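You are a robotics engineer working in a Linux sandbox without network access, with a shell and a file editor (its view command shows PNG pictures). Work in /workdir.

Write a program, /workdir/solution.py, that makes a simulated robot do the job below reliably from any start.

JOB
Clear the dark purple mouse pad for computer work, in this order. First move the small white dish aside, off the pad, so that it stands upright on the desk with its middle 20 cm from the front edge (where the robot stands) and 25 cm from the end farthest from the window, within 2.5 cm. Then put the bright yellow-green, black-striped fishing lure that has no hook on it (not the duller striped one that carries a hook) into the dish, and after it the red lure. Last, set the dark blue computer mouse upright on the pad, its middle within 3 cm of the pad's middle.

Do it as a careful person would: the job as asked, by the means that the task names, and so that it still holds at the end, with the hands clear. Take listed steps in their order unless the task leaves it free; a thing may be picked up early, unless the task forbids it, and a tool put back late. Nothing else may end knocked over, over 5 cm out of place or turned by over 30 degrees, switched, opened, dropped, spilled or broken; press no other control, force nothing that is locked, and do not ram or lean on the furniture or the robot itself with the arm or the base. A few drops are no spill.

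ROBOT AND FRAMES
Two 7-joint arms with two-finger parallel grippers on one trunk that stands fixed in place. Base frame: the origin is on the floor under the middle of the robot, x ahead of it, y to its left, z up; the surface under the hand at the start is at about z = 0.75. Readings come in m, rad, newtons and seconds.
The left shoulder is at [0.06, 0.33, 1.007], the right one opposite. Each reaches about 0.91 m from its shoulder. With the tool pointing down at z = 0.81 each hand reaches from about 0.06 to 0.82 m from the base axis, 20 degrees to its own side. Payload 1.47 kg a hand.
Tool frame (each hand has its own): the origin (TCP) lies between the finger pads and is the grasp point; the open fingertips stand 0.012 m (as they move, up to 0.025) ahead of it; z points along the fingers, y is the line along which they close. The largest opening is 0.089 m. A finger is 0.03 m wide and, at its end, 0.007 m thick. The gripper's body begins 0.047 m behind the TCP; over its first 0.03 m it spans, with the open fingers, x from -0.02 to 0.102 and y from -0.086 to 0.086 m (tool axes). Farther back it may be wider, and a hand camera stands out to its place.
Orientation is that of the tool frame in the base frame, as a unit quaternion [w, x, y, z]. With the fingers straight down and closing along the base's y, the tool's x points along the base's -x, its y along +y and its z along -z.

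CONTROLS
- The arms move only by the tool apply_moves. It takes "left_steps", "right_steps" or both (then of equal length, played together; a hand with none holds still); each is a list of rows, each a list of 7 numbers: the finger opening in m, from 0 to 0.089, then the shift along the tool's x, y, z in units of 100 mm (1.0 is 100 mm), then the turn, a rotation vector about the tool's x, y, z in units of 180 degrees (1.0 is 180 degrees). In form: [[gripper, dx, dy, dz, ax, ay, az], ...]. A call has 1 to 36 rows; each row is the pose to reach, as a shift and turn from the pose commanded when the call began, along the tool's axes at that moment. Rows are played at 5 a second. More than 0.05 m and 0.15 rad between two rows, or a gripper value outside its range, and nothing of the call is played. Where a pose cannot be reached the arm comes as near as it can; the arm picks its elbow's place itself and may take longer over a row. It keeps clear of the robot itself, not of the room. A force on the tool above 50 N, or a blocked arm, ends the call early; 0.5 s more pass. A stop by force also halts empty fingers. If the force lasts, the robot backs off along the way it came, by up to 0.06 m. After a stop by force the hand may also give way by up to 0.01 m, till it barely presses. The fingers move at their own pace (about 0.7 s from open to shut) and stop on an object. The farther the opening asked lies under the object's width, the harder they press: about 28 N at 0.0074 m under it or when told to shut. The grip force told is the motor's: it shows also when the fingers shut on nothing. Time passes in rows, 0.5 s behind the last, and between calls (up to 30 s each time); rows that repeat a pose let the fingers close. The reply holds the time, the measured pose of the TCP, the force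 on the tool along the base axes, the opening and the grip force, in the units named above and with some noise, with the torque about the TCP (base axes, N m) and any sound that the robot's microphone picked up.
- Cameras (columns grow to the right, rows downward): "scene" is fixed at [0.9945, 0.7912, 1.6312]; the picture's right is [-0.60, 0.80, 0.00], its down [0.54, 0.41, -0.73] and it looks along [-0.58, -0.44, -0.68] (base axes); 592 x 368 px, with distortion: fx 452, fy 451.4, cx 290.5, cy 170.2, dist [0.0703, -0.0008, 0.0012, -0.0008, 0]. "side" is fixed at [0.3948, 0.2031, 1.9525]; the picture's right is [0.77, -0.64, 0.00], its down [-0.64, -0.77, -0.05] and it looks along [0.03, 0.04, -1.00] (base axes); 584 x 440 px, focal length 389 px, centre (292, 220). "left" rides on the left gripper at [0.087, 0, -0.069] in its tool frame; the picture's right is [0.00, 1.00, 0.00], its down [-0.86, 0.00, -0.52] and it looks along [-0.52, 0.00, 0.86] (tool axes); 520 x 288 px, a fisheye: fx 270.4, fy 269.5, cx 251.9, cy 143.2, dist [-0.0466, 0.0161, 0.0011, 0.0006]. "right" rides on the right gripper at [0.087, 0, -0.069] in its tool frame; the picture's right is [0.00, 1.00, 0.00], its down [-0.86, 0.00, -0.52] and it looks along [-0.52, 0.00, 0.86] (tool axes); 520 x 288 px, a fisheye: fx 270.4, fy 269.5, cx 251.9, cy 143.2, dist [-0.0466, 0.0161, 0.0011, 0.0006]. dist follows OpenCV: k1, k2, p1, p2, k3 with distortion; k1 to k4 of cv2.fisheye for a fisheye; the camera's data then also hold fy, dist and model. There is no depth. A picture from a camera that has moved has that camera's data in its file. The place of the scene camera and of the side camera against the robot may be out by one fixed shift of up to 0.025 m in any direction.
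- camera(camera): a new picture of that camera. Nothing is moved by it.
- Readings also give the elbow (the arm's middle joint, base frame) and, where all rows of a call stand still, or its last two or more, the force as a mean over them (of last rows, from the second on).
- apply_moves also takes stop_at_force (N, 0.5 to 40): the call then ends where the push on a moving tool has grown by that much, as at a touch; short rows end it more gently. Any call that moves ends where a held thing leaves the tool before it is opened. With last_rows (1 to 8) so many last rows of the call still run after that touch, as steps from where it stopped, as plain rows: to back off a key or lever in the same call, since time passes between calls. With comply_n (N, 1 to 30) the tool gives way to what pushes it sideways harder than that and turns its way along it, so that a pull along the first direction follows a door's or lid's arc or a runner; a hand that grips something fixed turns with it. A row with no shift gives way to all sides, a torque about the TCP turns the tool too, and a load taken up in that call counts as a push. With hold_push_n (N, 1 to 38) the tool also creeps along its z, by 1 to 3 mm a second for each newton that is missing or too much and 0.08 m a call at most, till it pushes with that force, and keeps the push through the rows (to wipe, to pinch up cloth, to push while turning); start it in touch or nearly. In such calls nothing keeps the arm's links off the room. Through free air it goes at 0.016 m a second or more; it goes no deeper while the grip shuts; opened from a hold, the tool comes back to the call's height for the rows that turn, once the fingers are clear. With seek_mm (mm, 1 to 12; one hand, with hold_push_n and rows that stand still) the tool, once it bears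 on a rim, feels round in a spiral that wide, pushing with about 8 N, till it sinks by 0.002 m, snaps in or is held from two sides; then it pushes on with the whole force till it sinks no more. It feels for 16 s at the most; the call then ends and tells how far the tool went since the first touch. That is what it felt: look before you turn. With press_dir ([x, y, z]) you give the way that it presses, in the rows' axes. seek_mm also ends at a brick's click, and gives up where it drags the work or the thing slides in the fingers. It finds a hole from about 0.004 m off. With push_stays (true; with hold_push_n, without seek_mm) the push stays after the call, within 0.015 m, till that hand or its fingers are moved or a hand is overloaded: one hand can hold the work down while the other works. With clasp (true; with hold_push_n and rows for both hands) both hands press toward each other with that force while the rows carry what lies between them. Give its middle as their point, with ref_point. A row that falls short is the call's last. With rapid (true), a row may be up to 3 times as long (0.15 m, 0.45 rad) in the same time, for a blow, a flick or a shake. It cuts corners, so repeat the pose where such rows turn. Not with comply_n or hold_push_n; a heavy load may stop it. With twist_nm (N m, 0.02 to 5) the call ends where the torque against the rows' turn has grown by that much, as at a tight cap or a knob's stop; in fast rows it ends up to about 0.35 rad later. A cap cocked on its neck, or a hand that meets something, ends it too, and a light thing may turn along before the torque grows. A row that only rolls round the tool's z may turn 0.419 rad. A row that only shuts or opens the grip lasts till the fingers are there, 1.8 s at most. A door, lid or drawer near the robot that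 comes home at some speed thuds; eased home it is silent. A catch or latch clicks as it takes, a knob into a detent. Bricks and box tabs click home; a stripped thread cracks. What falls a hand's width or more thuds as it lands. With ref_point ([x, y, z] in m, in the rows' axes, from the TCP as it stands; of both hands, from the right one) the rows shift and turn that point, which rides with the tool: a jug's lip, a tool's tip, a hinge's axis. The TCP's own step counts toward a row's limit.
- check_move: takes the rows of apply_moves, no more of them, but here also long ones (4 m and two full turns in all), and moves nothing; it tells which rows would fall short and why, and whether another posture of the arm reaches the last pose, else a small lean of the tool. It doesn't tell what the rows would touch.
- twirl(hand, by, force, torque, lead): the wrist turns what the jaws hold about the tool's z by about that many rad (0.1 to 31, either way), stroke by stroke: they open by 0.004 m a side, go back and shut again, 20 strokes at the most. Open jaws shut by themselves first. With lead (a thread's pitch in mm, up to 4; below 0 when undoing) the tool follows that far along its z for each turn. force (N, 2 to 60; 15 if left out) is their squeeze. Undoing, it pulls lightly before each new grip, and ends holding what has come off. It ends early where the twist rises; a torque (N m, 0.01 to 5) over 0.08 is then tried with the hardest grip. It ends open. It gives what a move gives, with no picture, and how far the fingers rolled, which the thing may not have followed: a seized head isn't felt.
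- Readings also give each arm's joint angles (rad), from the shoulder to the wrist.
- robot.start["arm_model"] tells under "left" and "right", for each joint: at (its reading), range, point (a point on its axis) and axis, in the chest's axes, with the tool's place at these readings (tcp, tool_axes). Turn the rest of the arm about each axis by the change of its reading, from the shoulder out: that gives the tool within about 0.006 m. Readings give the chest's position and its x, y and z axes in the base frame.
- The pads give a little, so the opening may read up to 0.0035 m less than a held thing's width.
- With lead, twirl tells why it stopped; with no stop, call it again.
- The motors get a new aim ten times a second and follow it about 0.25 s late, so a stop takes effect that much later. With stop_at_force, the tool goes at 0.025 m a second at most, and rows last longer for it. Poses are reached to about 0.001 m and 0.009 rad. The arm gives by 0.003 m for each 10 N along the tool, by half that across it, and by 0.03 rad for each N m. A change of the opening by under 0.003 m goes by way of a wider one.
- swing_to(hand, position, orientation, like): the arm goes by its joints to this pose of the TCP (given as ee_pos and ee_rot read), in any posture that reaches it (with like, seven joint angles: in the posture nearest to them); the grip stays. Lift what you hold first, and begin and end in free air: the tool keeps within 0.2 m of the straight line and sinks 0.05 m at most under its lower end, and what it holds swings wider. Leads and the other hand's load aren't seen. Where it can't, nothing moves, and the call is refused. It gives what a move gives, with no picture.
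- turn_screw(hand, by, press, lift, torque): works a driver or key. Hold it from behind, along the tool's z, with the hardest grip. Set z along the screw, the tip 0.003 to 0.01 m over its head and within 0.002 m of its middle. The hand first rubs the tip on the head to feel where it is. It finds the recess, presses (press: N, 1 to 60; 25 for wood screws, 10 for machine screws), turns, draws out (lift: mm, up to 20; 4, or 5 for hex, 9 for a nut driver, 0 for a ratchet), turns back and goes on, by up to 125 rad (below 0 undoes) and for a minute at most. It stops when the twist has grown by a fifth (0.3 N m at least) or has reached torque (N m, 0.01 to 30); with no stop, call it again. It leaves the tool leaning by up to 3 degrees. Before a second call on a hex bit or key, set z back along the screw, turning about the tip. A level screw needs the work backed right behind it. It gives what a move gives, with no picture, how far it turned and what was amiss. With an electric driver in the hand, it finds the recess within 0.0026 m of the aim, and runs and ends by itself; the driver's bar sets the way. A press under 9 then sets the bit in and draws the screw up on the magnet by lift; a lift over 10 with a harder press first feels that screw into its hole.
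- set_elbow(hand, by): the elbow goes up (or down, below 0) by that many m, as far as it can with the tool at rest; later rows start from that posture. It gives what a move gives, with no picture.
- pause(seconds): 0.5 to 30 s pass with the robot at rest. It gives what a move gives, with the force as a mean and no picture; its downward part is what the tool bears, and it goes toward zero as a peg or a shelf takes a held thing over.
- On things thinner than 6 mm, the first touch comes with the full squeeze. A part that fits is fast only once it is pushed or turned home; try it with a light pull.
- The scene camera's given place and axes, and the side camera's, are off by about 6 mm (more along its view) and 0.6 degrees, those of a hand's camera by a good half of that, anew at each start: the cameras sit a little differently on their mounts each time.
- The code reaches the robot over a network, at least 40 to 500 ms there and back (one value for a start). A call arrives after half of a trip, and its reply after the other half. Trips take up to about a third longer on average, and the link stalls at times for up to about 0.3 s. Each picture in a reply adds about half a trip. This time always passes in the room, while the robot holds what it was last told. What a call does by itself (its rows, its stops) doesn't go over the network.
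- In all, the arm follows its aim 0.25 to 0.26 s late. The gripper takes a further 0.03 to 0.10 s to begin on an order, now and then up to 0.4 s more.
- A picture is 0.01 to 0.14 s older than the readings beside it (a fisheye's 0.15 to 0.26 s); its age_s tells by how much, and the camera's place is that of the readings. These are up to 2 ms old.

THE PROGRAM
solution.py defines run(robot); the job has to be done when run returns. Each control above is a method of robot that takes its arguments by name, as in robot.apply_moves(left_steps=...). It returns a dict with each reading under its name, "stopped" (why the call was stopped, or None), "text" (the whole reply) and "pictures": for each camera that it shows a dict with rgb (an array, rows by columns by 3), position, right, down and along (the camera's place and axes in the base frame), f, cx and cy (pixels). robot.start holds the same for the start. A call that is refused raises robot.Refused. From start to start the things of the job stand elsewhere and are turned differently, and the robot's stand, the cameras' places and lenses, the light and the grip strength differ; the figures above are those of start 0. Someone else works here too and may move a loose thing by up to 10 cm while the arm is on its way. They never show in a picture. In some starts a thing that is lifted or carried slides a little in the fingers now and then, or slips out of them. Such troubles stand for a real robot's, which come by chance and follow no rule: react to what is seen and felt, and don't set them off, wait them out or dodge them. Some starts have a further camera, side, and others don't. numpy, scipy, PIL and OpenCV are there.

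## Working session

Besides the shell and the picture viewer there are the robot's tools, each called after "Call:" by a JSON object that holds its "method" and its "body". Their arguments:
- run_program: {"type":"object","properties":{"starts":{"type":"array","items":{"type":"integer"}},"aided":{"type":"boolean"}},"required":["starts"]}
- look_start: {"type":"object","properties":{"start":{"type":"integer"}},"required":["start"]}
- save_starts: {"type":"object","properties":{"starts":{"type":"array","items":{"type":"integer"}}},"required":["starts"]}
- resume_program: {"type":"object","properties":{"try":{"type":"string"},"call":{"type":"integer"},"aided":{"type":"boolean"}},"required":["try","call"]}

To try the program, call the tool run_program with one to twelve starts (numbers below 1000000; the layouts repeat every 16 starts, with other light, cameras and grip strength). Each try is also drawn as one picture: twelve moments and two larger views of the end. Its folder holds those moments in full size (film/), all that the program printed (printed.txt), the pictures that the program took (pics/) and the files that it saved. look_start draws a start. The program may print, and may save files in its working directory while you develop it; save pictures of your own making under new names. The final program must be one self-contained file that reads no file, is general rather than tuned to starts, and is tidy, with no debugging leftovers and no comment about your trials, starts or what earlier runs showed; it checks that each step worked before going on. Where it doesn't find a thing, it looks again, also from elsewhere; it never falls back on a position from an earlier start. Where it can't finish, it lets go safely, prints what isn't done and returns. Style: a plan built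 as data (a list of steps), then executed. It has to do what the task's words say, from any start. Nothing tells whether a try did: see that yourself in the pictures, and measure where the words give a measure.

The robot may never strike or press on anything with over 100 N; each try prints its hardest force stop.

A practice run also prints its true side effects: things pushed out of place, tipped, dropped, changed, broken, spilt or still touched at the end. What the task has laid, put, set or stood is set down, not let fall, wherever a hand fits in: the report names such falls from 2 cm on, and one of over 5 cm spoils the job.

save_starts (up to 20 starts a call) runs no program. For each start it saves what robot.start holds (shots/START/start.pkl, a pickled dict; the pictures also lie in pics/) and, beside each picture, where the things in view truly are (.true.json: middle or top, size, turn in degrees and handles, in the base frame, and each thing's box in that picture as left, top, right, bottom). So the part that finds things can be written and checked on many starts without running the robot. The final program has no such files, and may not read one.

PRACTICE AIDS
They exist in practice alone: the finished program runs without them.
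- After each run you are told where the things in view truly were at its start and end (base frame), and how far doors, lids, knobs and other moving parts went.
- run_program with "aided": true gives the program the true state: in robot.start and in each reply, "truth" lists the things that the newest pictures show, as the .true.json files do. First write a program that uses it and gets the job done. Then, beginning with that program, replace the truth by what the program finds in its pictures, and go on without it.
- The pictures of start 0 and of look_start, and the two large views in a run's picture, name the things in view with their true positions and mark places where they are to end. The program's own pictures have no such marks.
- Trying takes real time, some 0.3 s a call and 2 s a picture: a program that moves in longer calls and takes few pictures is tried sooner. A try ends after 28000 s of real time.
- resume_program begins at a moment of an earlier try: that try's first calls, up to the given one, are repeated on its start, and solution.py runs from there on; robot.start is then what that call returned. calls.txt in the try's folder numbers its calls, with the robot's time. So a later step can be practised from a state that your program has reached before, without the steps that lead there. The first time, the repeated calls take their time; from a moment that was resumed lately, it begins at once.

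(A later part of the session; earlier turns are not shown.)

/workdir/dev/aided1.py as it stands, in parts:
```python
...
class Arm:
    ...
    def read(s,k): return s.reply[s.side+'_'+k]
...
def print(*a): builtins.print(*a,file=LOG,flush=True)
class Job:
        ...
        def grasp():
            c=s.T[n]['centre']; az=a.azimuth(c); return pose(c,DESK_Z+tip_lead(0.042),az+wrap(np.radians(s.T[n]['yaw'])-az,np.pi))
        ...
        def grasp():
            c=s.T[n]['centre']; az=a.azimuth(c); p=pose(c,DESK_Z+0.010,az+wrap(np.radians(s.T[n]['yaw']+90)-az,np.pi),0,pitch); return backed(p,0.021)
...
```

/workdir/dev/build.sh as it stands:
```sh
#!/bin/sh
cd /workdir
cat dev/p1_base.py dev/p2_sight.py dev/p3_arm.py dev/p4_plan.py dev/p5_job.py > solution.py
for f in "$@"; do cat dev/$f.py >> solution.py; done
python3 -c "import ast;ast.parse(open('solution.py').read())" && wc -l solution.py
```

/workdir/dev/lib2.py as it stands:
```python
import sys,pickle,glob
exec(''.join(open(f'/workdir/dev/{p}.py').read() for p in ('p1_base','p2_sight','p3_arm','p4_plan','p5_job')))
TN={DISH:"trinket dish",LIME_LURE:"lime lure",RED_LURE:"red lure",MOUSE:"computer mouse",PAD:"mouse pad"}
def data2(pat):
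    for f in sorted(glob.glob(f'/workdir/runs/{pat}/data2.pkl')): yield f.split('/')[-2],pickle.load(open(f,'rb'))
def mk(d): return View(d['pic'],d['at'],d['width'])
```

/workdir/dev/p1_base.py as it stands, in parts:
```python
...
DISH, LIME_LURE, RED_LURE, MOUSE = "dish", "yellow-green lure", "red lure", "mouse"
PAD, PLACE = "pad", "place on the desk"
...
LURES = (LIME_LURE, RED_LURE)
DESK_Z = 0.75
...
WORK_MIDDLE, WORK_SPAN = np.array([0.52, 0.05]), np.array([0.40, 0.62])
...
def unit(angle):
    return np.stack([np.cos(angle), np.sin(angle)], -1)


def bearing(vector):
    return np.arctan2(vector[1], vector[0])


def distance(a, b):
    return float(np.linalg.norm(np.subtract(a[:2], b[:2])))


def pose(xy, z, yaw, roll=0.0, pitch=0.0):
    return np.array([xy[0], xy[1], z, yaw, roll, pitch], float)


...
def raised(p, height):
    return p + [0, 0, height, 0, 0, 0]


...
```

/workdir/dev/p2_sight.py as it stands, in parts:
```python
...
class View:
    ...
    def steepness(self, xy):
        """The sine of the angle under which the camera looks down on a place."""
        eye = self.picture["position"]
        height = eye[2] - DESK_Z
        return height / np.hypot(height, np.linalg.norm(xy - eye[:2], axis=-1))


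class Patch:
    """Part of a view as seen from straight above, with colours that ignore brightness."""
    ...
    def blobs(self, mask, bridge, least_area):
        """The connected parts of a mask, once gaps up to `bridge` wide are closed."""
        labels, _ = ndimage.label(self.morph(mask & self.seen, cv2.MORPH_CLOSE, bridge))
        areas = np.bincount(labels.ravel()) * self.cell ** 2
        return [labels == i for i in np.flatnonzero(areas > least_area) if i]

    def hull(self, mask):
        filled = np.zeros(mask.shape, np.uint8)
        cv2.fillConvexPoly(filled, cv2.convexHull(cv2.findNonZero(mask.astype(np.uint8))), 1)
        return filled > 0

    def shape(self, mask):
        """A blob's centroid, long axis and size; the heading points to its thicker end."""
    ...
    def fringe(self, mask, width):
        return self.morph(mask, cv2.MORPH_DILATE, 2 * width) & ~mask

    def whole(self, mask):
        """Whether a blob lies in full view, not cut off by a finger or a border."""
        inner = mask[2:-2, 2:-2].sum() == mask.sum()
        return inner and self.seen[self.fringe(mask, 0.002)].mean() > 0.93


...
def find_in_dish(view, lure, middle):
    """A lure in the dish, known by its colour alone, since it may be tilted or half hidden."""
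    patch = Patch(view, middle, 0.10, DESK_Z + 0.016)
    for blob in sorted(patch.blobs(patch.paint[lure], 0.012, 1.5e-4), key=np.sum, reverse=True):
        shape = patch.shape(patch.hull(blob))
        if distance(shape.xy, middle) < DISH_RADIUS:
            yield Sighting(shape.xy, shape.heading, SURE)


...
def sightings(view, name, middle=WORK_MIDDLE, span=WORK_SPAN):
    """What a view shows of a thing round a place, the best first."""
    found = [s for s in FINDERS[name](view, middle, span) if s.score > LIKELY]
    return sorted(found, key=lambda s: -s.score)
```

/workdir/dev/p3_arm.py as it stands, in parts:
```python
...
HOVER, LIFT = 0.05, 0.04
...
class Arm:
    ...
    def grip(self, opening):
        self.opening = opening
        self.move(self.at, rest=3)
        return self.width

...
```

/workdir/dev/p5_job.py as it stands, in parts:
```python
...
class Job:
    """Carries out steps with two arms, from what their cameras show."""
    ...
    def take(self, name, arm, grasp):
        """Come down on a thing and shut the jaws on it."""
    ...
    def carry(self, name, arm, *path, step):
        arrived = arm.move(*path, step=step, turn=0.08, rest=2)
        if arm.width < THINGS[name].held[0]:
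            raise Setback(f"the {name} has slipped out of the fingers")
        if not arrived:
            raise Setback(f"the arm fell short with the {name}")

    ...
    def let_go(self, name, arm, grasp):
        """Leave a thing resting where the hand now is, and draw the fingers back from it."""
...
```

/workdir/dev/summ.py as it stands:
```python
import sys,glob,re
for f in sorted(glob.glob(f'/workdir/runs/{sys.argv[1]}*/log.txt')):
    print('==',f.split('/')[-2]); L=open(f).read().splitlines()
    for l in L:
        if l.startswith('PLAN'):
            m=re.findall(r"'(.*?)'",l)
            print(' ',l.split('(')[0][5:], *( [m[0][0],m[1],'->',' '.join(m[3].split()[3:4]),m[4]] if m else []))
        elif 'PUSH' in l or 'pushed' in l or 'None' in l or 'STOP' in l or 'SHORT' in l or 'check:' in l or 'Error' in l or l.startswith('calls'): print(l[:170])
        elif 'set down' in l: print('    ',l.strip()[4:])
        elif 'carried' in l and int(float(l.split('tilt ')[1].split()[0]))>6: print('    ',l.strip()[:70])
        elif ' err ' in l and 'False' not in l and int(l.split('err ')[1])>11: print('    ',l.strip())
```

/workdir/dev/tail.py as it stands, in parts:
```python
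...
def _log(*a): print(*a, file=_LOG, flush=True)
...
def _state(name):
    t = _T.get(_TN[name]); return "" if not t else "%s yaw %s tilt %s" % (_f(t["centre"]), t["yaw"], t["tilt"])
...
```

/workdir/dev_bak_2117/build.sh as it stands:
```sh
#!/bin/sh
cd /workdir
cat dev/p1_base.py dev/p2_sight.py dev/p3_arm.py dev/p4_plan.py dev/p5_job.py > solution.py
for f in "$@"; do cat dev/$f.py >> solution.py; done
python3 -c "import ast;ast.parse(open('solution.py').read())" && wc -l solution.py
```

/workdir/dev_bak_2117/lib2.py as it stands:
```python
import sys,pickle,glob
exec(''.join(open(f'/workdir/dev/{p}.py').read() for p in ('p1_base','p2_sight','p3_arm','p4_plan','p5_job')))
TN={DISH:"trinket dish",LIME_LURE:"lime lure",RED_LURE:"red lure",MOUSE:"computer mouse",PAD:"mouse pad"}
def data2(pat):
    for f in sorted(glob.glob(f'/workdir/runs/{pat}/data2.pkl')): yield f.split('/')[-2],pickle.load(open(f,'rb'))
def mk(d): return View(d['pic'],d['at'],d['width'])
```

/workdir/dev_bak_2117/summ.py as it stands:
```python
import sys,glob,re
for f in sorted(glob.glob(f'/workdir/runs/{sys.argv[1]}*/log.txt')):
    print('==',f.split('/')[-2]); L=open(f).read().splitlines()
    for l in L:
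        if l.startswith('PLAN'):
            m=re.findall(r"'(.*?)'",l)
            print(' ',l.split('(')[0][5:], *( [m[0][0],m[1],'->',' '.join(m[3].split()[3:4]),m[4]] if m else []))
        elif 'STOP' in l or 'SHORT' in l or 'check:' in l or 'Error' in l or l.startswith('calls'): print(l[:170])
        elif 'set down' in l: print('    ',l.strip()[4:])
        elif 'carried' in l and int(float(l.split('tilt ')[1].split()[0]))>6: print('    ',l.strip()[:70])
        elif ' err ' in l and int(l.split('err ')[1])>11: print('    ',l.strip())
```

View /workdir/dev/b.png

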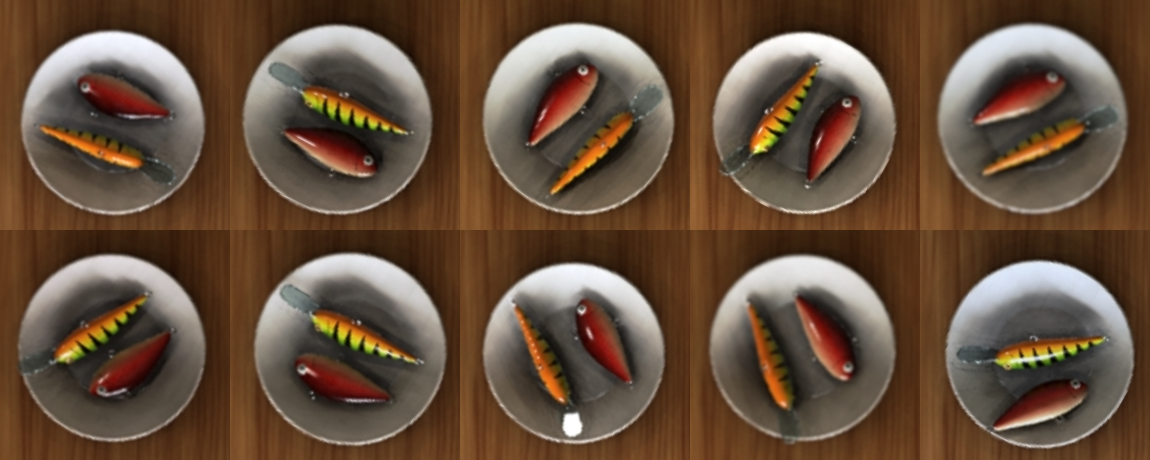

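View /workdir/dev/a.png

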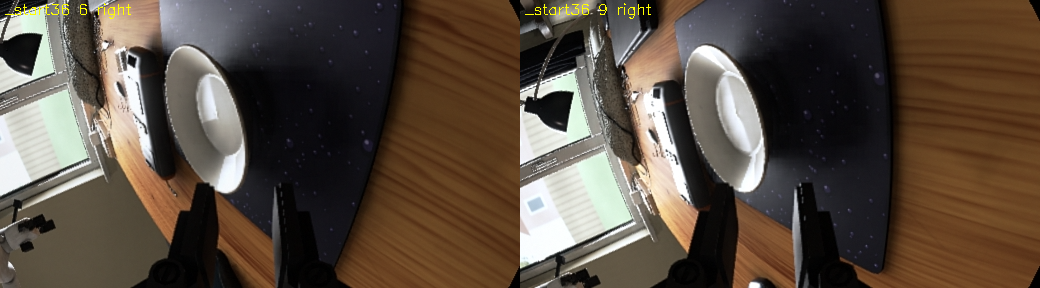

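```bash
cd /workdir && cat > dev/margins.py <<'E'
exec(open('/workdir/dev/lib2.py').read())
import collections
A=collections.defaultdict(list)
for pat in sys.argv[1:]:
  for n,D in data2(pat):
    for i,d in enumerate(D):
        if d['width']<0.085: continue
        v=mk(d); K=d['known']
        if 'trinket dish' not in K: continue
        c=np.array(K['trinket dish']['centre'][:2])
        for name,xy,r in d['asked']:
            if name in LURES and TN[name] in K:
                t=np.array(K[TN[name]]['centre'][:2])
                if distance(t,c)<0.05 and distance(xy,c)<0.05:
                    p=Patch(v,c,0.10,DESK_Z+0.016)
                    b=[x.sum()*p.cell**2*1e4 for x in p.blobs(p.paint[name],0.012,1e-6) if distance(p.xy[x].mean(0),t)<0.03]
                    A['in dish area '+name].append((max(b+[0]),n,i))
                    s=list(find_in_dish(v,name,c)); A['in dish -err '+name].append((-1000*distance(s[0].xy,t) if s else -99,n,i))
                elif distance(xy,c)<0.05:
                    p=Patch(v,c,0.10,DESK_Z+0.016)
                    b=[x.sum()*p.cell**2*1e4 for x in p.blobs(p.paint[name],0.012,1e-6) if distance(p.xy[x].mean(0),c)<0.055]
                    A['absent -area '+name].append((-max(b+[0]),n,i))
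            if name in TN and TN[name] in K:
                t=np.array(K[TN[name]]['centre'][:2])
                if distance(t,xy)<0.04 and not(name in LURES and distance(t,c)<0.05):
                    s=sightings(v,name,xy,0.19); A['close '+name].append((s[0].score if s else 0,n,i))
            if name==PLACE:
                s=sightings(v,name); A['place'].append((s[0].score if s else 0,n,i))
    for name in TN:
        t=[d['known'][TN[name]] for d in D[:6] if TN[name] in d['known']]
        if not t: continue
        t=np.array(t[0]['centre'][:2]); S=[s for d in D[:4] for s in sightings(mk(d),name)]
        good=max([s.score for s in S if distance(s.xy,t)<0.04]+[0]); bad=max([s.score for s in S if distance(s.xy,t)>=0.04]+[0.6])
        A['survey lead '+name].append((good-bad,n,0))
for k in sorted(A): print(k,len(A[k]),[(round(float(a),2),b[-7:],c) for a,b,c in sorted(A[k])[:3]],'median %.2f'%np.median([a[0] for a in A[k]]))
E
python3 dev/margins.py '012*' '015*' '016*' '017*' '020*'
```

```text
absent -area red lure 33 [(0.0, 'start24', 15), (0.0, 'start25', 15), (0.0, 'start26', 15)] median 0.00
absent -area yellow-green lure 49 [(0.0, 'start24', 9), (0.0, 'start25', 9), (0.0, 'start26', 9)] median 0.00
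close dish 445 [(1.52, 'start30', 14), (1.52, 'start30', 15), (1.52, 'start55', 27)] median 1.55
close mouse 76 [(1.27, 'start39', 28), (1.27, 'start32', 34), (1.29, 'start45', 28)] median 1.34
close pad 68 [(1.2, 'start32', 27), (1.2, 'start32', 34), (1.2, 'start33', 39)] median 1.28
close red lure 33 [(1.26, 'start37', 15), (1.27, 'start24', 16), (1.27, 'start46', 26)] median 1.30
close yellow-green lure 49 [(1.39, 'start35', 9), (1.43, 'start27', 57), (1.45, 'start38', 9)] median 1.54
in dish -err red lure 68 [(-11.03, 'start46', 31), (-10.8, 'start46', 44), (-10.51, 'start59', 57)] median -5.39
in dish -err yellow-green lure 101 [(-11.73, 'start59', 49), (-11.64, 'start43', 30), (-11.5, 'start59', 37)] median -5.38
in dish area red lure 68 [(4.69, 'start75', 27), (4.91, 'start75', 20), (5.25, 'start24', 25)] median 6.16
in dish area yellow-green lure 101 [(3.0, 'start27', 26), (3.11, 'start47', 19), (3.21, 'start27', 19)] median 4.87
place 198 [(1.26, 'start77', 26), (1.27, 'start59', 23), (1.27, 'start77', 23)] median 1.28
survey lead dish 30 [(0.64, 'start75', 0), (0.65, 'start45', 0), (0.67, 'start31', 0)] median 0.95
survey lead mouse 30 [(0.69, 'start25', 0), (0.7, 'start41', 0), (0.74, 'start32', 0)] median 0.77
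survey lead pad 30 [(0.52, 'start32', 0), (0.6, 'start55', 0), (0.6, 'start43', 0)] median 0.68
survey lead red lure 30 [(0.1, 'start24', 0), (0.11, 'start32', 0), (0.17, 'start40', 0)] median 0.61
survey lead yellow-green lure 30 [(0.44, 'start77', 0), (0.48, 'start61', 0), (0.49, 'start41', 0)] median 0.66
```

```bash
cd /workdir && cat > dev/redstat.py <<'E'
exec(open('/workdir/dev/lib2.py').read())
G=[];B=[]
for pat in sys.argv[1:]:
  for n,D in data2(pat):
    for i,d in enumerate(D):
        if d['width']<0.085 or not(i<4 or n[:3] in('018','019') or any(a[0]==RED_LURE for a in d['asked'])): continue
        t=[e['known']['red lure'] for e in D[i:] if 'red lure' in e['known']]
        if not t: continue
        t=np.array(t[0]['centre']); v=mk(d)
        if t[2]>0.76: continue
        patch = Patch(v, WORK_MIDDLE, WORK_SPAN, DESK_Z + 0.007)
        for blob in patch.blobs(patch.paint[RED_LURE], 0.009, 2e-4):
            body = patch.hull(blob); s = patch.shape(body)
            if 0.035 < s.length < 0.075 and 0.009 < s.width < 0.032 and patch.whole(blob):
                free = (patch.wood | patch.purple | (patch.light > 70))[patch.fringe(body, 0.015)].mean()
                sc= 0.4 + free - 12 * abs(s.length - 0.053) - 25 * abs(s.width - 0.018)+ min(0.0, 3 * patch.yellow[blob].mean())
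                row=(sc,s.length*1000,s.width*1000,free,patch.yellow[blob].mean(),patch.red[blob].mean(),float(v.steepness(s.xy)),*s.xy)
                (G if distance(s.xy,t)<0.04 else B).append(row)
np.set_printoptions(suppress=True,linewidth=150,precision=2)
G=np.array(G);B=np.array(B); print('score len wid free yellow red steep x y'); S=G[G[:,6]>0.6]; print(len(S)); print(np.percentile(S,[0,5,50,95,100],axis=0)); print(B[np.argsort(-B[:,0])][:12])
E
python3 dev/redstat.py '012*' '015*' '018*' '019*' '020*'
```

```text
score len wid free yellow red steep x y
135
[[ 0.9  36.45 10.15  0.76  0.16  1.02  0.61  0.5  -0.33]
 [ 0.99 38.12 12.12  0.9   0.21  1.07  0.66  0.5  -0.25]
 [ 1.21 46.04 15.41  0.97  0.3   1.17  0.95  0.59 -0.12]
 [ 1.32 51.95 21.93  0.99  0.41  1.28  0.99  0.68 -0.06]
 [ 1.38 57.04 23.35  1.    0.47  1.33  1.    0.73 -0.05]]
[[ 1.14 46.52 16.18  0.87  0.1   0.92  0.67  0.9   0.04]
 [ 1.09 46.46 17.31  0.79  0.11  1.13  0.75  0.86  0.04]
 [ 1.08 53.2  14.08  0.78  0.2   1.01  0.69  0.86  0.15]
 [ 1.05 42.23 16.37  0.82  0.22  1.07  0.74  0.85  0.08]
 [ 1.03 58.3  14.19  0.79  0.21  1.08  0.69  0.86  0.16]
 [ 1.02 53.71 13.24  0.75  0.08  0.82  0.65  0.86  0.05]
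 [ 1.02 59.33 14.66  0.78  0.17  0.98  0.72  0.85  0.1 ]
 [ 1.01 61.09 14.82  0.79  0.21  0.99  0.69  0.86  0.15]
 [ 0.98 61.71 15.56  0.75  0.13  1.06  0.72  0.86  0.11]
 [ 0.93 65.27 14.37  0.77  0.22  1.02  0.7   0.86  0.14]
 [ 0.87 67.06 23.82  0.78  0.18  0.95  0.72  0.86  0.1 ]
 [ 0.86 69.6  22.63  0.78  0.13  0.85  0.63  0.86  0.1 ]]
```

```bash
cd /workdir && sed -i 's/patch.blobs(patch.paint\[lure\], 0.012, 1.5e-4)/patch.blobs(patch.paint[lure], 0.012, 1e-4)/' dev/p2_sight.py
cat > dev/f_rim.py <<'E'

_once = {LIME_LURE, RED_LURE}; _tr = Job.transfer
def _transfer(self, name, goal, arm, grasp, via, release):
    if name not in _once: return _tr(self, name, goal, arm, grasp, via, release)
    _once.discard(name); rng = np.random.default_rng(int(abs(grasp[0]) * 1e5))
    self.take(name, arm, grasp); start = raised(arm.at, LIFT); d = self.known[DISH].xy
    end = pose(d + rng.uniform(0.05, 0.07) * unit(bearing(via[:2] - d)), via[2], *release[3:])
    self.carry(name, arm, start, step=0.012); self.carry(name, arm, via, end, step=0.025)
    arm.grip(0.06); arm.grip(0.0); self.let_go(name, arm, grasp); _log("SHORT dropped", _state(name), _state(DISH))
Job.transfer = _transfer
E
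dev/build.sh tail f_rim
```

```text
1016 solution.py
```

Call:
{"method": "run_program", "body": {"starts": [50,51,56,63], "aided": true}}

```text
start 50: the program ran to its end; ended at 394 s after 183 calls; force stops 0; side effects: none; picture: runs/021_start50/film.png
truly, at the start (base frame, m): trinket dish middle [0.71, 0.105, 0.765], turned -90.0 degrees; desk front top [0.335, 0.27, 0.75], turned -90.0 degrees; lime lure middle [0.231, 0.193, 0.756], turned -135.0 degrees; red lure middle [0.599, -0.093, 0.756], turned -128.0 degrees; computer mouse middle [0.35, 0.097, 0.769], turned -100.0 degrees; mouse pad middle [0.71, 0.105, 0.751], turned -91.0 degrees; scroll wheel middle [0.374, 0.093, 0.771], turned to 0.0 degrees (shut 0.0, open 360.0); scale hook middle [0.531, 0.267, 0.757], turned to -0.1 degrees (shut -100.0, open 100.0); battery lid middle [0.6, 0.265, 0.778], turned to -0.0 degrees (shut 0.0, open 120.0); scale unit button middle [0.648, 0.247, 0.78], slid to -0.0 (shut 0.0, open 0.002); scale zero button middle [0.648, 0.265, 0.78], slid to -0.0 (shut 0.0, open 0.002); scale power button middle [0.649, 0.282, 0.78], slid to -0.0 (shut 0.0, open 0.002); fish scale middle [0.655, 0.265, 0.764], turned -91.0 degrees; pliers middle [0.743, -0.252, 0.758], turned -82.0 degrees; treble hook middle [0.608, 0.446, 0.757], turned 175.0 degrees; small link pack middle [0.667, 0.415, 0.754], turned -77.0 degrees
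truly, at the end (base frame, m): trinket dish middle [0.397, -0.111, 0.762], turned -77.0 degrees; desk front top [0.335, 0.27, 0.75], turned -90.0 degrees; lime lure middle [0.38, -0.099, 0.769], turned -110.0 degrees; red lure middle [0.413, -0.121, 0.765], turned -117.0 degrees; computer mouse middle [0.707, 0.098, 0.771], turned -104.0 degrees; mouse pad middle [0.71, 0.105, 0.751], turned -91.0 degrees
truly, parts that move: scroll wheel turns from 0 (shut) to 360 (open) degrees: 0 at the start, 0 to 0 on the way, 0 at the end; scale hook turns from -100 (shut) to 100 (open) degrees: -0.1 at the start, -0.1 to -0.1 on the way, -0.1 at the end; battery lid turns from 0 (shut) to 120 (open) degrees: -0 at the start, -0 to -0 on the way, -0 at the end; scale unit button slides from 0 (shut) to 2 (open) mm: -0 at the start, -0 to -0 on the way, -0 at the end; scale zero button slides from 0 (shut) to 2 (open) mm: -0 at the start, -0 to -0 on the way, -0 at the end; scale power button slides from 0 (shut) to 2 (open) mm: -0 at the start, -0 to -0 on the way, -0 at the end; tackle box catch turns from 0 (shut) to 30 (open) degrees: -0 at the start, -0 to -0 on the way, -0 at the end; link pack lid turns from 0 (shut) to 170 (open) degrees: -0 at the start, -0 to -0 on the way, -0 at the end
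Trying anew: the jaws did not close on the dish.
dish -> place on the desk: done
yellow-green lure -> dish: done
red lure -> dish: done
mouse -> pad: done

start 51: the program ran to its end; ended at 441 s after 224 calls; force stops 0; side effects: none; picture: runs/021_start51/film.png
truly, at the start (base frame, m): trinket dish middle [0.71, 0.155, 0.765], turned -90.0 degrees; desk front top [0.335, 0.32, 0.75], turned -90.0 degrees; lime lure middle [0.262, 0.102, 0.756], turned -176.0 degrees; red lure middle [0.542, -0.127, 0.756], turned 16.0 degrees; computer mouse middle [0.42, 0.3, 0.769], turned 106.0 degrees; mouse pad middle [0.71, 0.155, 0.751], turned -91.0 degrees; scroll wheel middle [0.397, 0.293, 0.771], turned to 0.0 degrees (shut 0.0, open 360.0); scale hook middle [0.531, 0.317, 0.757], turned to -0.1 degrees (shut -100.0, open 100.0); battery lid middle [0.6, 0.315, 0.778], turned to -0.0 degrees (shut 0.0, open 120.0); scale zero button middle [0.648, 0.315, 0.78], slid to -0.0 (shut 0.0, open 0.002); scale power button middle [0.649, 0.332, 0.78], slid to -0.0 (shut 0.0, open 0.002); scale unit button middle [0.648, 0.297, 0.78], slid to -0.0 (shut 0.0, open 0.002); fish scale middle [0.655, 0.315, 0.764], turned -91.0 degrees; pliers middle [0.743, -0.202, 0.758], turned -82.0 degrees; treble hook middle [0.601, 0.546, 0.757], turned 170.0 degrees; small link pack middle [0.667, 0.465, 0.754], turned -77.0 degrees
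truly, at the end (base frame, m): trinket dish middle [0.395, -0.048, 0.762], turned -73.0 degrees; desk front top [0.335, 0.32, 0.75], turned -90.0 degrees; lime lure middle [0.383, -0.032, 0.77], turned -134.0 degrees; red lure middle [0.407, -0.054, 0.764], turned 42.0 degrees; computer mouse middle [0.707, 0.157, 0.771], turned 104.0 degrees; mouse pad middle [0.71, 0.156, 0.751], turned -91.0 degrees
truly, parts that move: scroll wheel turns from 0 (shut) to 360 (open) degrees: 0 at the start, 0 to 0 on the way, 0 at the end; scale hook turns from -100 (shut) to 100 (open) degrees: -0.1 at the start, -0.1 to -0.1 on the way, -0.1 at the end; battery lid turns from 0 (shut) to 120 (open) degrees: -0 at the start, -0 to -0 on the way, -0 at the end; scale zero button slides from 0 (shut) to 2 (open) mm: -0 at the start, -0 to -0 on the way, -0 at the end; scale power button slides from 0 (shut) to 2 (open) mm: -0 at the start, -0 to -0 on the way, -0 at the end; scale unit button slides from 0 (shut) to 2 (open) mm: -0 at the start, -0 to -0 on the way, -0 at the end; tackle box catch turns from 0 (shut) to 30 (open) degrees: -0 at the start, -0 to -0 on the way, -0 at the end; link pack lid turns from 0 (shut) to 170 (open) degrees: -0 at the start, -0 to -0 on the way, -0 at the end
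Trying anew: the dish has been moved.
Trying anew: the yellow-green lure is no longer seen as it lay.
dish -> place on the desk: done
yellow-green lure -> dish: done
red lure -> dish: done
mouse -> pad: done

start 56: the program ran to its end; ended at 443 s after 184 calls; force stops 0; side effects: none; picture: runs/021_start56/film.png
truly, at the start (base frame, m): trinket dish middle [0.71, 0.105, 0.765], turned -90.0 degrees; desk front top [0.335, 0.27, 0.75], turned -90.0 degrees; lime lure middle [0.424, 0.188, 0.756], turned 158.0 degrees; red lure middle [0.594, -0.246, 0.756], turned 109.0 degrees; computer mouse middle [0.349, 0.065, 0.769], turned 153.0 degrees; mouse pad middle [0.71, 0.105, 0.751], turned -91.0 degrees; scroll wheel middle [0.338, 0.044, 0.771], turned to 0.0 degrees (shut 0.0, open 360.0); shad lure middle [0.634, 0.481, 0.757], turned -99.0 degrees; pliers middle [0.743, -0.252, 0.758], turned -82.0 degrees; charging cord middle [0.61, 0.815, 0.755]; lamp shade middle [0.764, 0.749, 0.999], turned to -0.0 degrees (shut -35.0, open 50.0); earphone lead middle [0.692, 0.676, 0.751]
truly, at the end (base frame, m): trinket dish middle [0.406, -0.105, 0.762], turned -87.0 degrees; desk front top [0.335, 0.27, 0.75], turned -90.0 degrees; lime lure middle [0.4, -0.09, 0.768], turned -160.0 degrees; red lure middle [0.412, -0.118, 0.764], turned 15.0 degrees; computer mouse middle [0.709, 0.106, 0.771], turned 134.0 degrees; mouse pad middle [0.709, 0.105, 0.751], turned -90.0 degrees
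truly, parts that move: scroll wheel turns from 0 (shut) to 360 (open) degrees: 0 at the start, 0 to 0 on the way, -0 at the end; lamp shade turns from -35 (shut) to 50 (open) degrees: -0 at the start, -0 to -0 on the way, -0 at the end; scale hook turns from -100 (shut) to 100 (open) degrees: -0.1 at the start, -0.1 to -0.1 on the way, -0.1 at the end; battery lid turns from 0 (shut) to 120 (open) degrees: -0 at the start, -0 to -0 on the way, -0 at the end; scale power button slides from 0 (shut) to 2 (open) mm: -0 at the start, -0 to -0 on the way, -0 at the end; scale zero button slides from 0 (shut) to 2 (open) mm: -0 at the start, -0 to -0 on the way, -0 at the end; scale unit button slides from 0 (shut) to 2 (open) mm: -0 at the start, -0 to -0 on the way, -0 at the end; link pack lid turns from 0 (shut) to 170 (open) degrees: -0 at the start, -0 to -0 on the way, -0 at the end
Trying anew: stopped in row 10 (right hand): the held thing left the tool; the commanded pose is now the measured one.
dish -> place on the desk: done
yellow-green lure -> dish: done
red lure -> dish: done
mouse -> pad: done

start 63: the program ran to its end; ended at 281 s after 144 calls; force stops 0; side effects: none; picture: runs/021_start63/film.png
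truly, at the start (base frame, m): trinket dish middle [0.71, 0.105, 0.765], turned -90.0 degrees; desk front top [0.335, 0.27, 0.75], turned -90.0 degrees; lime lure middle [0.309, 0.213, 0.756], turned -80.0 degrees; red lure middle [0.61, -0.071, 0.756], turned -24.0 degrees; computer mouse middle [0.404, 0.111, 0.769], turned -21.0 degrees; mouse pad middle [0.71, 0.105, 0.751], turned -91.0 degrees; scale hook middle [0.531, 0.267, 0.757], turned to -0.1 degrees (shut -100.0, open 100.0); battery lid middle [0.6, 0.265, 0.778], turned to -0.0 degrees (shut 0.0, open 120.0); scroll wheel middle [0.413, 0.133, 0.771], turned to 0.0 degrees (shut 0.0, open 360.0); scale zero button middle [0.648, 0.265, 0.78], slid to -0.0 (shut 0.0, open 0.002); scale unit button middle [0.648, 0.247, 0.78], slid to -0.0 (shut 0.0, open 0.002); scale power button middle [0.649, 0.282, 0.78], slid to -0.0 (shut 0.0, open 0.002); fish scale middle [0.655, 0.265, 0.764], turned -91.0 degrees; small link pack middle [0.667, 0.415, 0.754], turned -77.0 degrees; link pack lid middle [0.703, 0.421, 0.76], turned to -0.0 degrees (shut 0.0, open 170.0); shad lure middle [0.634, 0.481, 0.757], turned -99.0 degrees
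truly, at the end (base frame, m): trinket dish middle [0.407, -0.1, 0.762], turned -101.0 degrees; desk front top [0.335, 0.27, 0.75], turned -90.0 degrees; lime lure middle [0.403, -0.081, 0.767], turned -137.0 degrees; red lure middle [0.419, -0.113, 0.764], turned 42.0 degrees; computer mouse middle [0.712, 0.102, 0.771], turned -60.0 degrees; mouse pad middle [0.71, 0.105, 0.751], turned -90.0 degrees
truly, parts that move: scale hook turns from -100 (shut) to 100 (open) degrees: -0.1 at the start, -0.1 to -0.1 on the way, -0.1 at the end; battery lid turns from 0 (shut) to 120 (open) degrees: -0 at the start, -0 to -0 on the way, -0 at the end; scroll wheel turns from 0 (shut) to 360 (open) degrees: 0 at the start, 0 to 0 on the way, -0 at the end; scale zero button slides from 0 (shut) to 2 (open) mm: -0 at the start, -0 to -0 on the way, -0 at the end; scale unit button slides from 0 (shut) to 2 (open) mm: -0 at the start, -0 to -0 on the way, -0 at the end; scale power button slides from 0 (shut) to 2 (open) mm: -0 at the start, -0 to -0 on the way, -0 at the end; link pack lid turns from 0 (shut) to 170 (open) degrees: -0 at the start, -0 to -0 on the way, -0 at the end; load stem slides from -1 (shut) to 6 (open) mm: -0 at the start, -0 to -0 on the way, -0 at the end
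Trying anew: stopped in row 9 (right hand): the held thing left the tool; the commanded pose is now the measured one.
dish -> place on the desk: done
yellow-green lure -> dish: done
red lure -> dish: done
mouse -> pad: done
```

```bash
cd /workdir && cat dev/build.sh && ls && ls dev && python3 dev/summ.py 021 | head -150
```

```text
#!/bin/sh
cd /workdir
cat dev/p1_base.py dev/p2_sight.py dev/p3_arm.py dev/p4_plan.py dev/p5_job.py > solution.py
for f in "$@"; do cat dev/$f.py >> solution.py; done
python3 -c "import ast;ast.parse(open('solution.py').read())" && wc -l solution.py
dev
dev_bak_2117
pics
runs
shots
solution.py
start0
a.png
aided1.py
b.png
build.sh
common.py
dishstat.py
evaldish.py
evalmouse.py
evalp.py
evalplace.py
exp1.py
exp2.py
f_lookalike.py
f_moved.py
f_push.py
f_rim.py
geo.py
lib0.py
lib2.py
m0.png
m1.png
m2.png
m3.png
margins.py
mont.py
motion1.py
mousedbg.py
p1_base.py
p2_sight.py
p3_arm.py
p4_plan.py
p5_job.py
redstat.py
show2.py
showdata.py
summ.py
tail.py
verdict.py
== 021_start50
  call 17 dish place on the desk  r [0.688 0.041 0.784 -0.262 0.873 0.000] -> -0.000 strain 0.1 0.0
     low dish pic 6 sc 1.12 err 12
  call 31 dish place on the desk  r [0.703 0.043 0.784 -0.000 0.873 0.000] -> -0.000 strain 0.2 0.0
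     low dish pic 9 sc 1.08 err 13
     down dz -0.0004 [0.396 -0.101 0.762] yaw -88.0 tilt 0
  call 50 yellow-green lure dish  r [0.229 0.185 0.773 0.776 0.000 0.000] -> 0.785 strain 0.0 0.0
SHORT dropped [0.349 -0.043 0.756] yaw -159.0 tilt 1 [0.396 -0.101 0.762] yaw -88.0 tilt 0
  call 69 yellow-green lure dish None
PUSH call 72 yellow-green lure ('left', '[0.423 -0.018 0.781 -1.309 0.000 0.400]', '[0.343 -0.039 0.781 -1.309 0.000 0.400]', 'strain 0.1 0.0')
  pushed [0.319 -0.059 0.756] yaw -86.0 tilt 1
  call 89 yellow-green lure dish  r [0.316 -0.052 0.773 1.633 0.000 0.000] -> 1.047 strain 0.1 0.0
     down dz 0.0051 [0.386 -0.099 0.769] yaw -119.0 tilt 63
  call 112 red lure dish  r [0.598 -0.093 0.773 0.906 0.000 0.000] -> 1.048 strain 0.0 0.1
SHORT dropped [0.486 -0.102 0.755] yaw -70.0 tilt 176 [0.395 -0.105 0.762] yaw -79.0 tilt 0
  call 134 red lure dish  r [0.482 -0.113 0.773 1.932 0.000 0.000] -> 1.059 strain 0.4 0.1
     carried w 0.0219 [0.486 -0.102 0.795] yaw -70.0 tilt 176 [-0.1  0.3  0
     carried w 0.0219 [0.412 -0.120 0.793] yaw -120.0 tilt 176 [-0.1  0.   
     down dz 0.0037 [0.412 -0.121 0.766] yaw -116.0 tilt 168
  call 161 mouse pad  l [0.345 0.093 0.778 -0.140 0.000 0.150] -> -0.262 strain 0.1 0.0
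     down dz 0.0006 [0.707 0.098 0.771] yaw -104.0 tilt 3
calls 183 clock 394.2 cpu 8
== 021_start51
  call 17 dish place on the desk  r [0.688 0.095 0.784 -0.262 0.873 0.000] -> -0.000 strain 0.1 0.1
     low dish pic 6 sc 1.05 err 16
     down dz 0.0011 [0.397 -0.048 0.762] yaw -75.0 tilt 0
  call 36 yellow-green lure dish  r [0.255 0.099 0.773 0.018 0.000 0.000] -> 0.262 strain 0.3 0.0
SHORT dropped [0.345 0.014 0.756] yaw -161.0 tilt 1 [0.397 -0.048 0.762] yaw -75.0 tilt 0
  call 56 yellow-green lure dish  r [0.327 0.008 0.773 0.314 0.000 0.000] -> 0.524 strain 0.1 0.0
     carried w 0.0232 [0.345 0.016 0.796] yaw -160.0 tilt 7 [-0.2  0.3  1.1
     carried w 0.0232 [0.390 -0.037 0.794] yaw -148.0 tilt 7 [-0.4  0.3  1.
     carried w 0.0232 [0.344 0.016 0.796] yaw -159.0 tilt 10 [-0.2  0.3  1.
     down dz 0.0023 [0.344 0.017 0.756] yaw -159.0 tilt 1
PUSH call 80 yellow-green lure ('left', '[0.361 -0.025 0.777 -1.047 0.000 0.000]', '[0.320 0.046 0.777 -1.047 0.000 0.000]', 'strain 0.0 0.0')
  low yellow-green lure pic 19 None
  pushed [0.307 0.070 0.756] yaw -143.0 tilt 1
PUSH call 99 yellow-green lure ('left', '[0.316 0.017 0.777 -1.309 0.000 0.000]', '[0.294 0.097 0.777 -1.309 0.000 0.000]', 'strain 0.0 0.1')
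  low yellow-green lure pic 24 None
  call 110 dish place on the desk  r [0.458 -0.175 0.781 0.262 0.873 0.000] -> 0.262 strain 0.0 0.0
     down dz -0.0001 [0.395 -0.048 0.762] yaw -73.0 tilt 0
  call 129 yellow-green lure dish  r [0.303 0.067 0.773 0.635 0.000 0.000] -> 0.785 strain 0.0 0.0
     carried w 0.0227 [0.305 0.071 0.798] yaw -139.0 tilt 14 [ 0.1  0.4  1.
     carried w 0.0227 [0.385 -0.038 0.796] yaw -131.0 tilt 14 [-0.3  0.3  1
     down dz 0.0004 [0.385 -0.034 0.770] yaw -134.0 tilt 71
  call 152 red lure dish  r [0.532 -0.124 0.773 0.238 0.000 0.000] -> 0.786 strain 0.0 0.0
SHORT dropped [0.479 -0.110 0.755] yaw 37.0 tilt 176 [0.395 -0.048 0.762] yaw -73.0 tilt 0
  call 174 red lure dish  r [0.472 -0.113 0.773 0.635 0.000 0.000] -> 0.789 strain 0.0 0.0
     carried w 0.0302 [0.479 -0.109 0.795] yaw 35.0 tilt 177 [-0.2  0.3  0.
     carried w 0.0302 [0.406 -0.053 0.793] yaw 44.0 tilt 177 [-0.1  0.2  0.
     down dz 0.0046 [0.407 -0.054 0.764] yaw 42.0 tilt 177
  call 201 mouse pad  l [0.416 0.299 0.776 0.326 0.000 0.000] -> 0.262 strain 0.0 0.1
     down dz 0.0011 [0.707 0.157 0.771] yaw 104.0 tilt 3
calls 224 clock 441.2 cpu 10
== 021_start56
  call 17 dish place on the desk  r [0.693 0.044 0.784 -0.262 0.873 0.000] -> -0.000 strain 0.1 0.0
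   STOP call 24 stopped in row 10 (right hand): the held thing left the tool; the commanded pose is now the measured one
  call 34 dish place on the desk  r [0.642 -0.021 0.781 0.262 0.873 0.000] -> 0.262 strain 0.0 0.0
     down dz 0.0022 [0.402 -0.102 0.762] yaw -87.0 tilt 0
  call 55 yellow-green lure dish  l [0.423 0.186 0.773 -0.351 0.000 0.000] -> -0.524 strain 0.0 0.0
     carried w 0.0226 [0.417 -0.040 0.796] yaw 154.0 tilt 15 [ 0.2  0.5  0.
SHORT dropped [0.411 0.009 0.756] yaw -171.0 tilt 173 [0.402 -0.102 0.762] yaw -87.0 tilt 0
  call 75 yellow-green lure dish  r [0.409 0.012 0.773 0.171 0.000 0.000] -> 0.262 strain 0.1 0.0
     carried w 0.0233 [0.410 0.014 0.797] yaw -171.0 tilt 176 [-0.   0.4  0
     carried w 0.0233 [0.399 -0.092 0.792] yaw -166.0 tilt 176 [-0.4  0.1  
     down dz 0.0028 [0.399 -0.092 0.768] yaw -166.0 tilt 129
  call 98 red lure dish  r [0.593 -0.251 0.773 -1.252 0.000 0.000] -> 0.252 strain 0.4 0.0
SHORT dropped [0.448 -0.154 0.756] yaw -111.0 tilt 0 [0.402 -0.102 0.762] yaw -87.0 tilt 0
  call 119 red lure dish None
PUSH call 120 red lure ('right', '[0.397 -0.193 0.781 -1.047 0.000 -0.400]', '[0.469 -0.151 0.781 -1.047 0.000 -0.400]', 'strain 0.4 0.4')
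  pushed [0.476 -0.127 0.755] yaw -31.0 tilt 0
  call 137 red lure dish  r [0.485 -0.130 0.773 -0.529 0.000 0.000] -> 0.335 strain 0.2 0.0
     carried w 0.0225 [0.412 -0.118 0.792] yaw 15.0 tilt 18 [-0.6  0.3  1.2
     down dz 0.0037 [0.412 -0.118 0.764] yaw 15.0 tilt 1
  call 162 mouse pad  r [0.346 0.058 0.781 1.131 0.000 0.450] -> 0.785 strain 0.0 0.1
     down dz 0.0002 [0.709 0.106 0.771] yaw 134.0 tilt 3
calls 184 clock 442.4 cpu 8
== 021_start63
  call 17 dish place on the desk  r [0.695 0.043 0.784 -0.262 0.873 0.000] -> -0.000 strain 0.1 0.0
   STOP call 24 stopped in row 9 (right hand): the held thing left the tool; the commanded pose is now the measured one
  call 34 dish place on the desk  r [0.597 0.084 0.784 1.047 -0.873 0.000] -> 1.047 strain 0.0 0.0
     down dz 0.0001 [0.402 -0.099 0.762] yaw -97.0 tilt 0
  call 53 yellow-green lure dish  r [0.315 0.212 0.773 1.714 0.000 0.000] -> 1.047 strain 0.1 0.0
SHORT dropped [0.403 -0.085 0.768] yaw -139.0 tilt 138 [0.402 -0.099 0.762] yaw -97.0 tilt 0
  call 75 red lure dish  r [0.609 -0.070 0.773 -0.387 0.000 0.000] -> 0.736 strain 0.1 0.0
SHORT dropped [0.488 -0.096 0.756] yaw 64.0 tilt 0 [0.402 -0.099 0.762] yaw -97.0 tilt 0
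  call 97 red lure dish  r [0.492 -0.089 0.773 1.082 0.000 0.000] -> 0.735 strain 0.1 0.0
     down dz 0.0023 [0.418 -0.113 0.765] yaw 43.0 tilt 6
  call 122 mouse pad  r [0.404 0.104 0.781 1.209 0.000 0.450] -> 0.524 strain 0.0 0.1
     down dz -0.0017 [0.712 0.102 0.771] yaw -60.0 tilt 3
calls 144 clock 280.8 cpu 7
```

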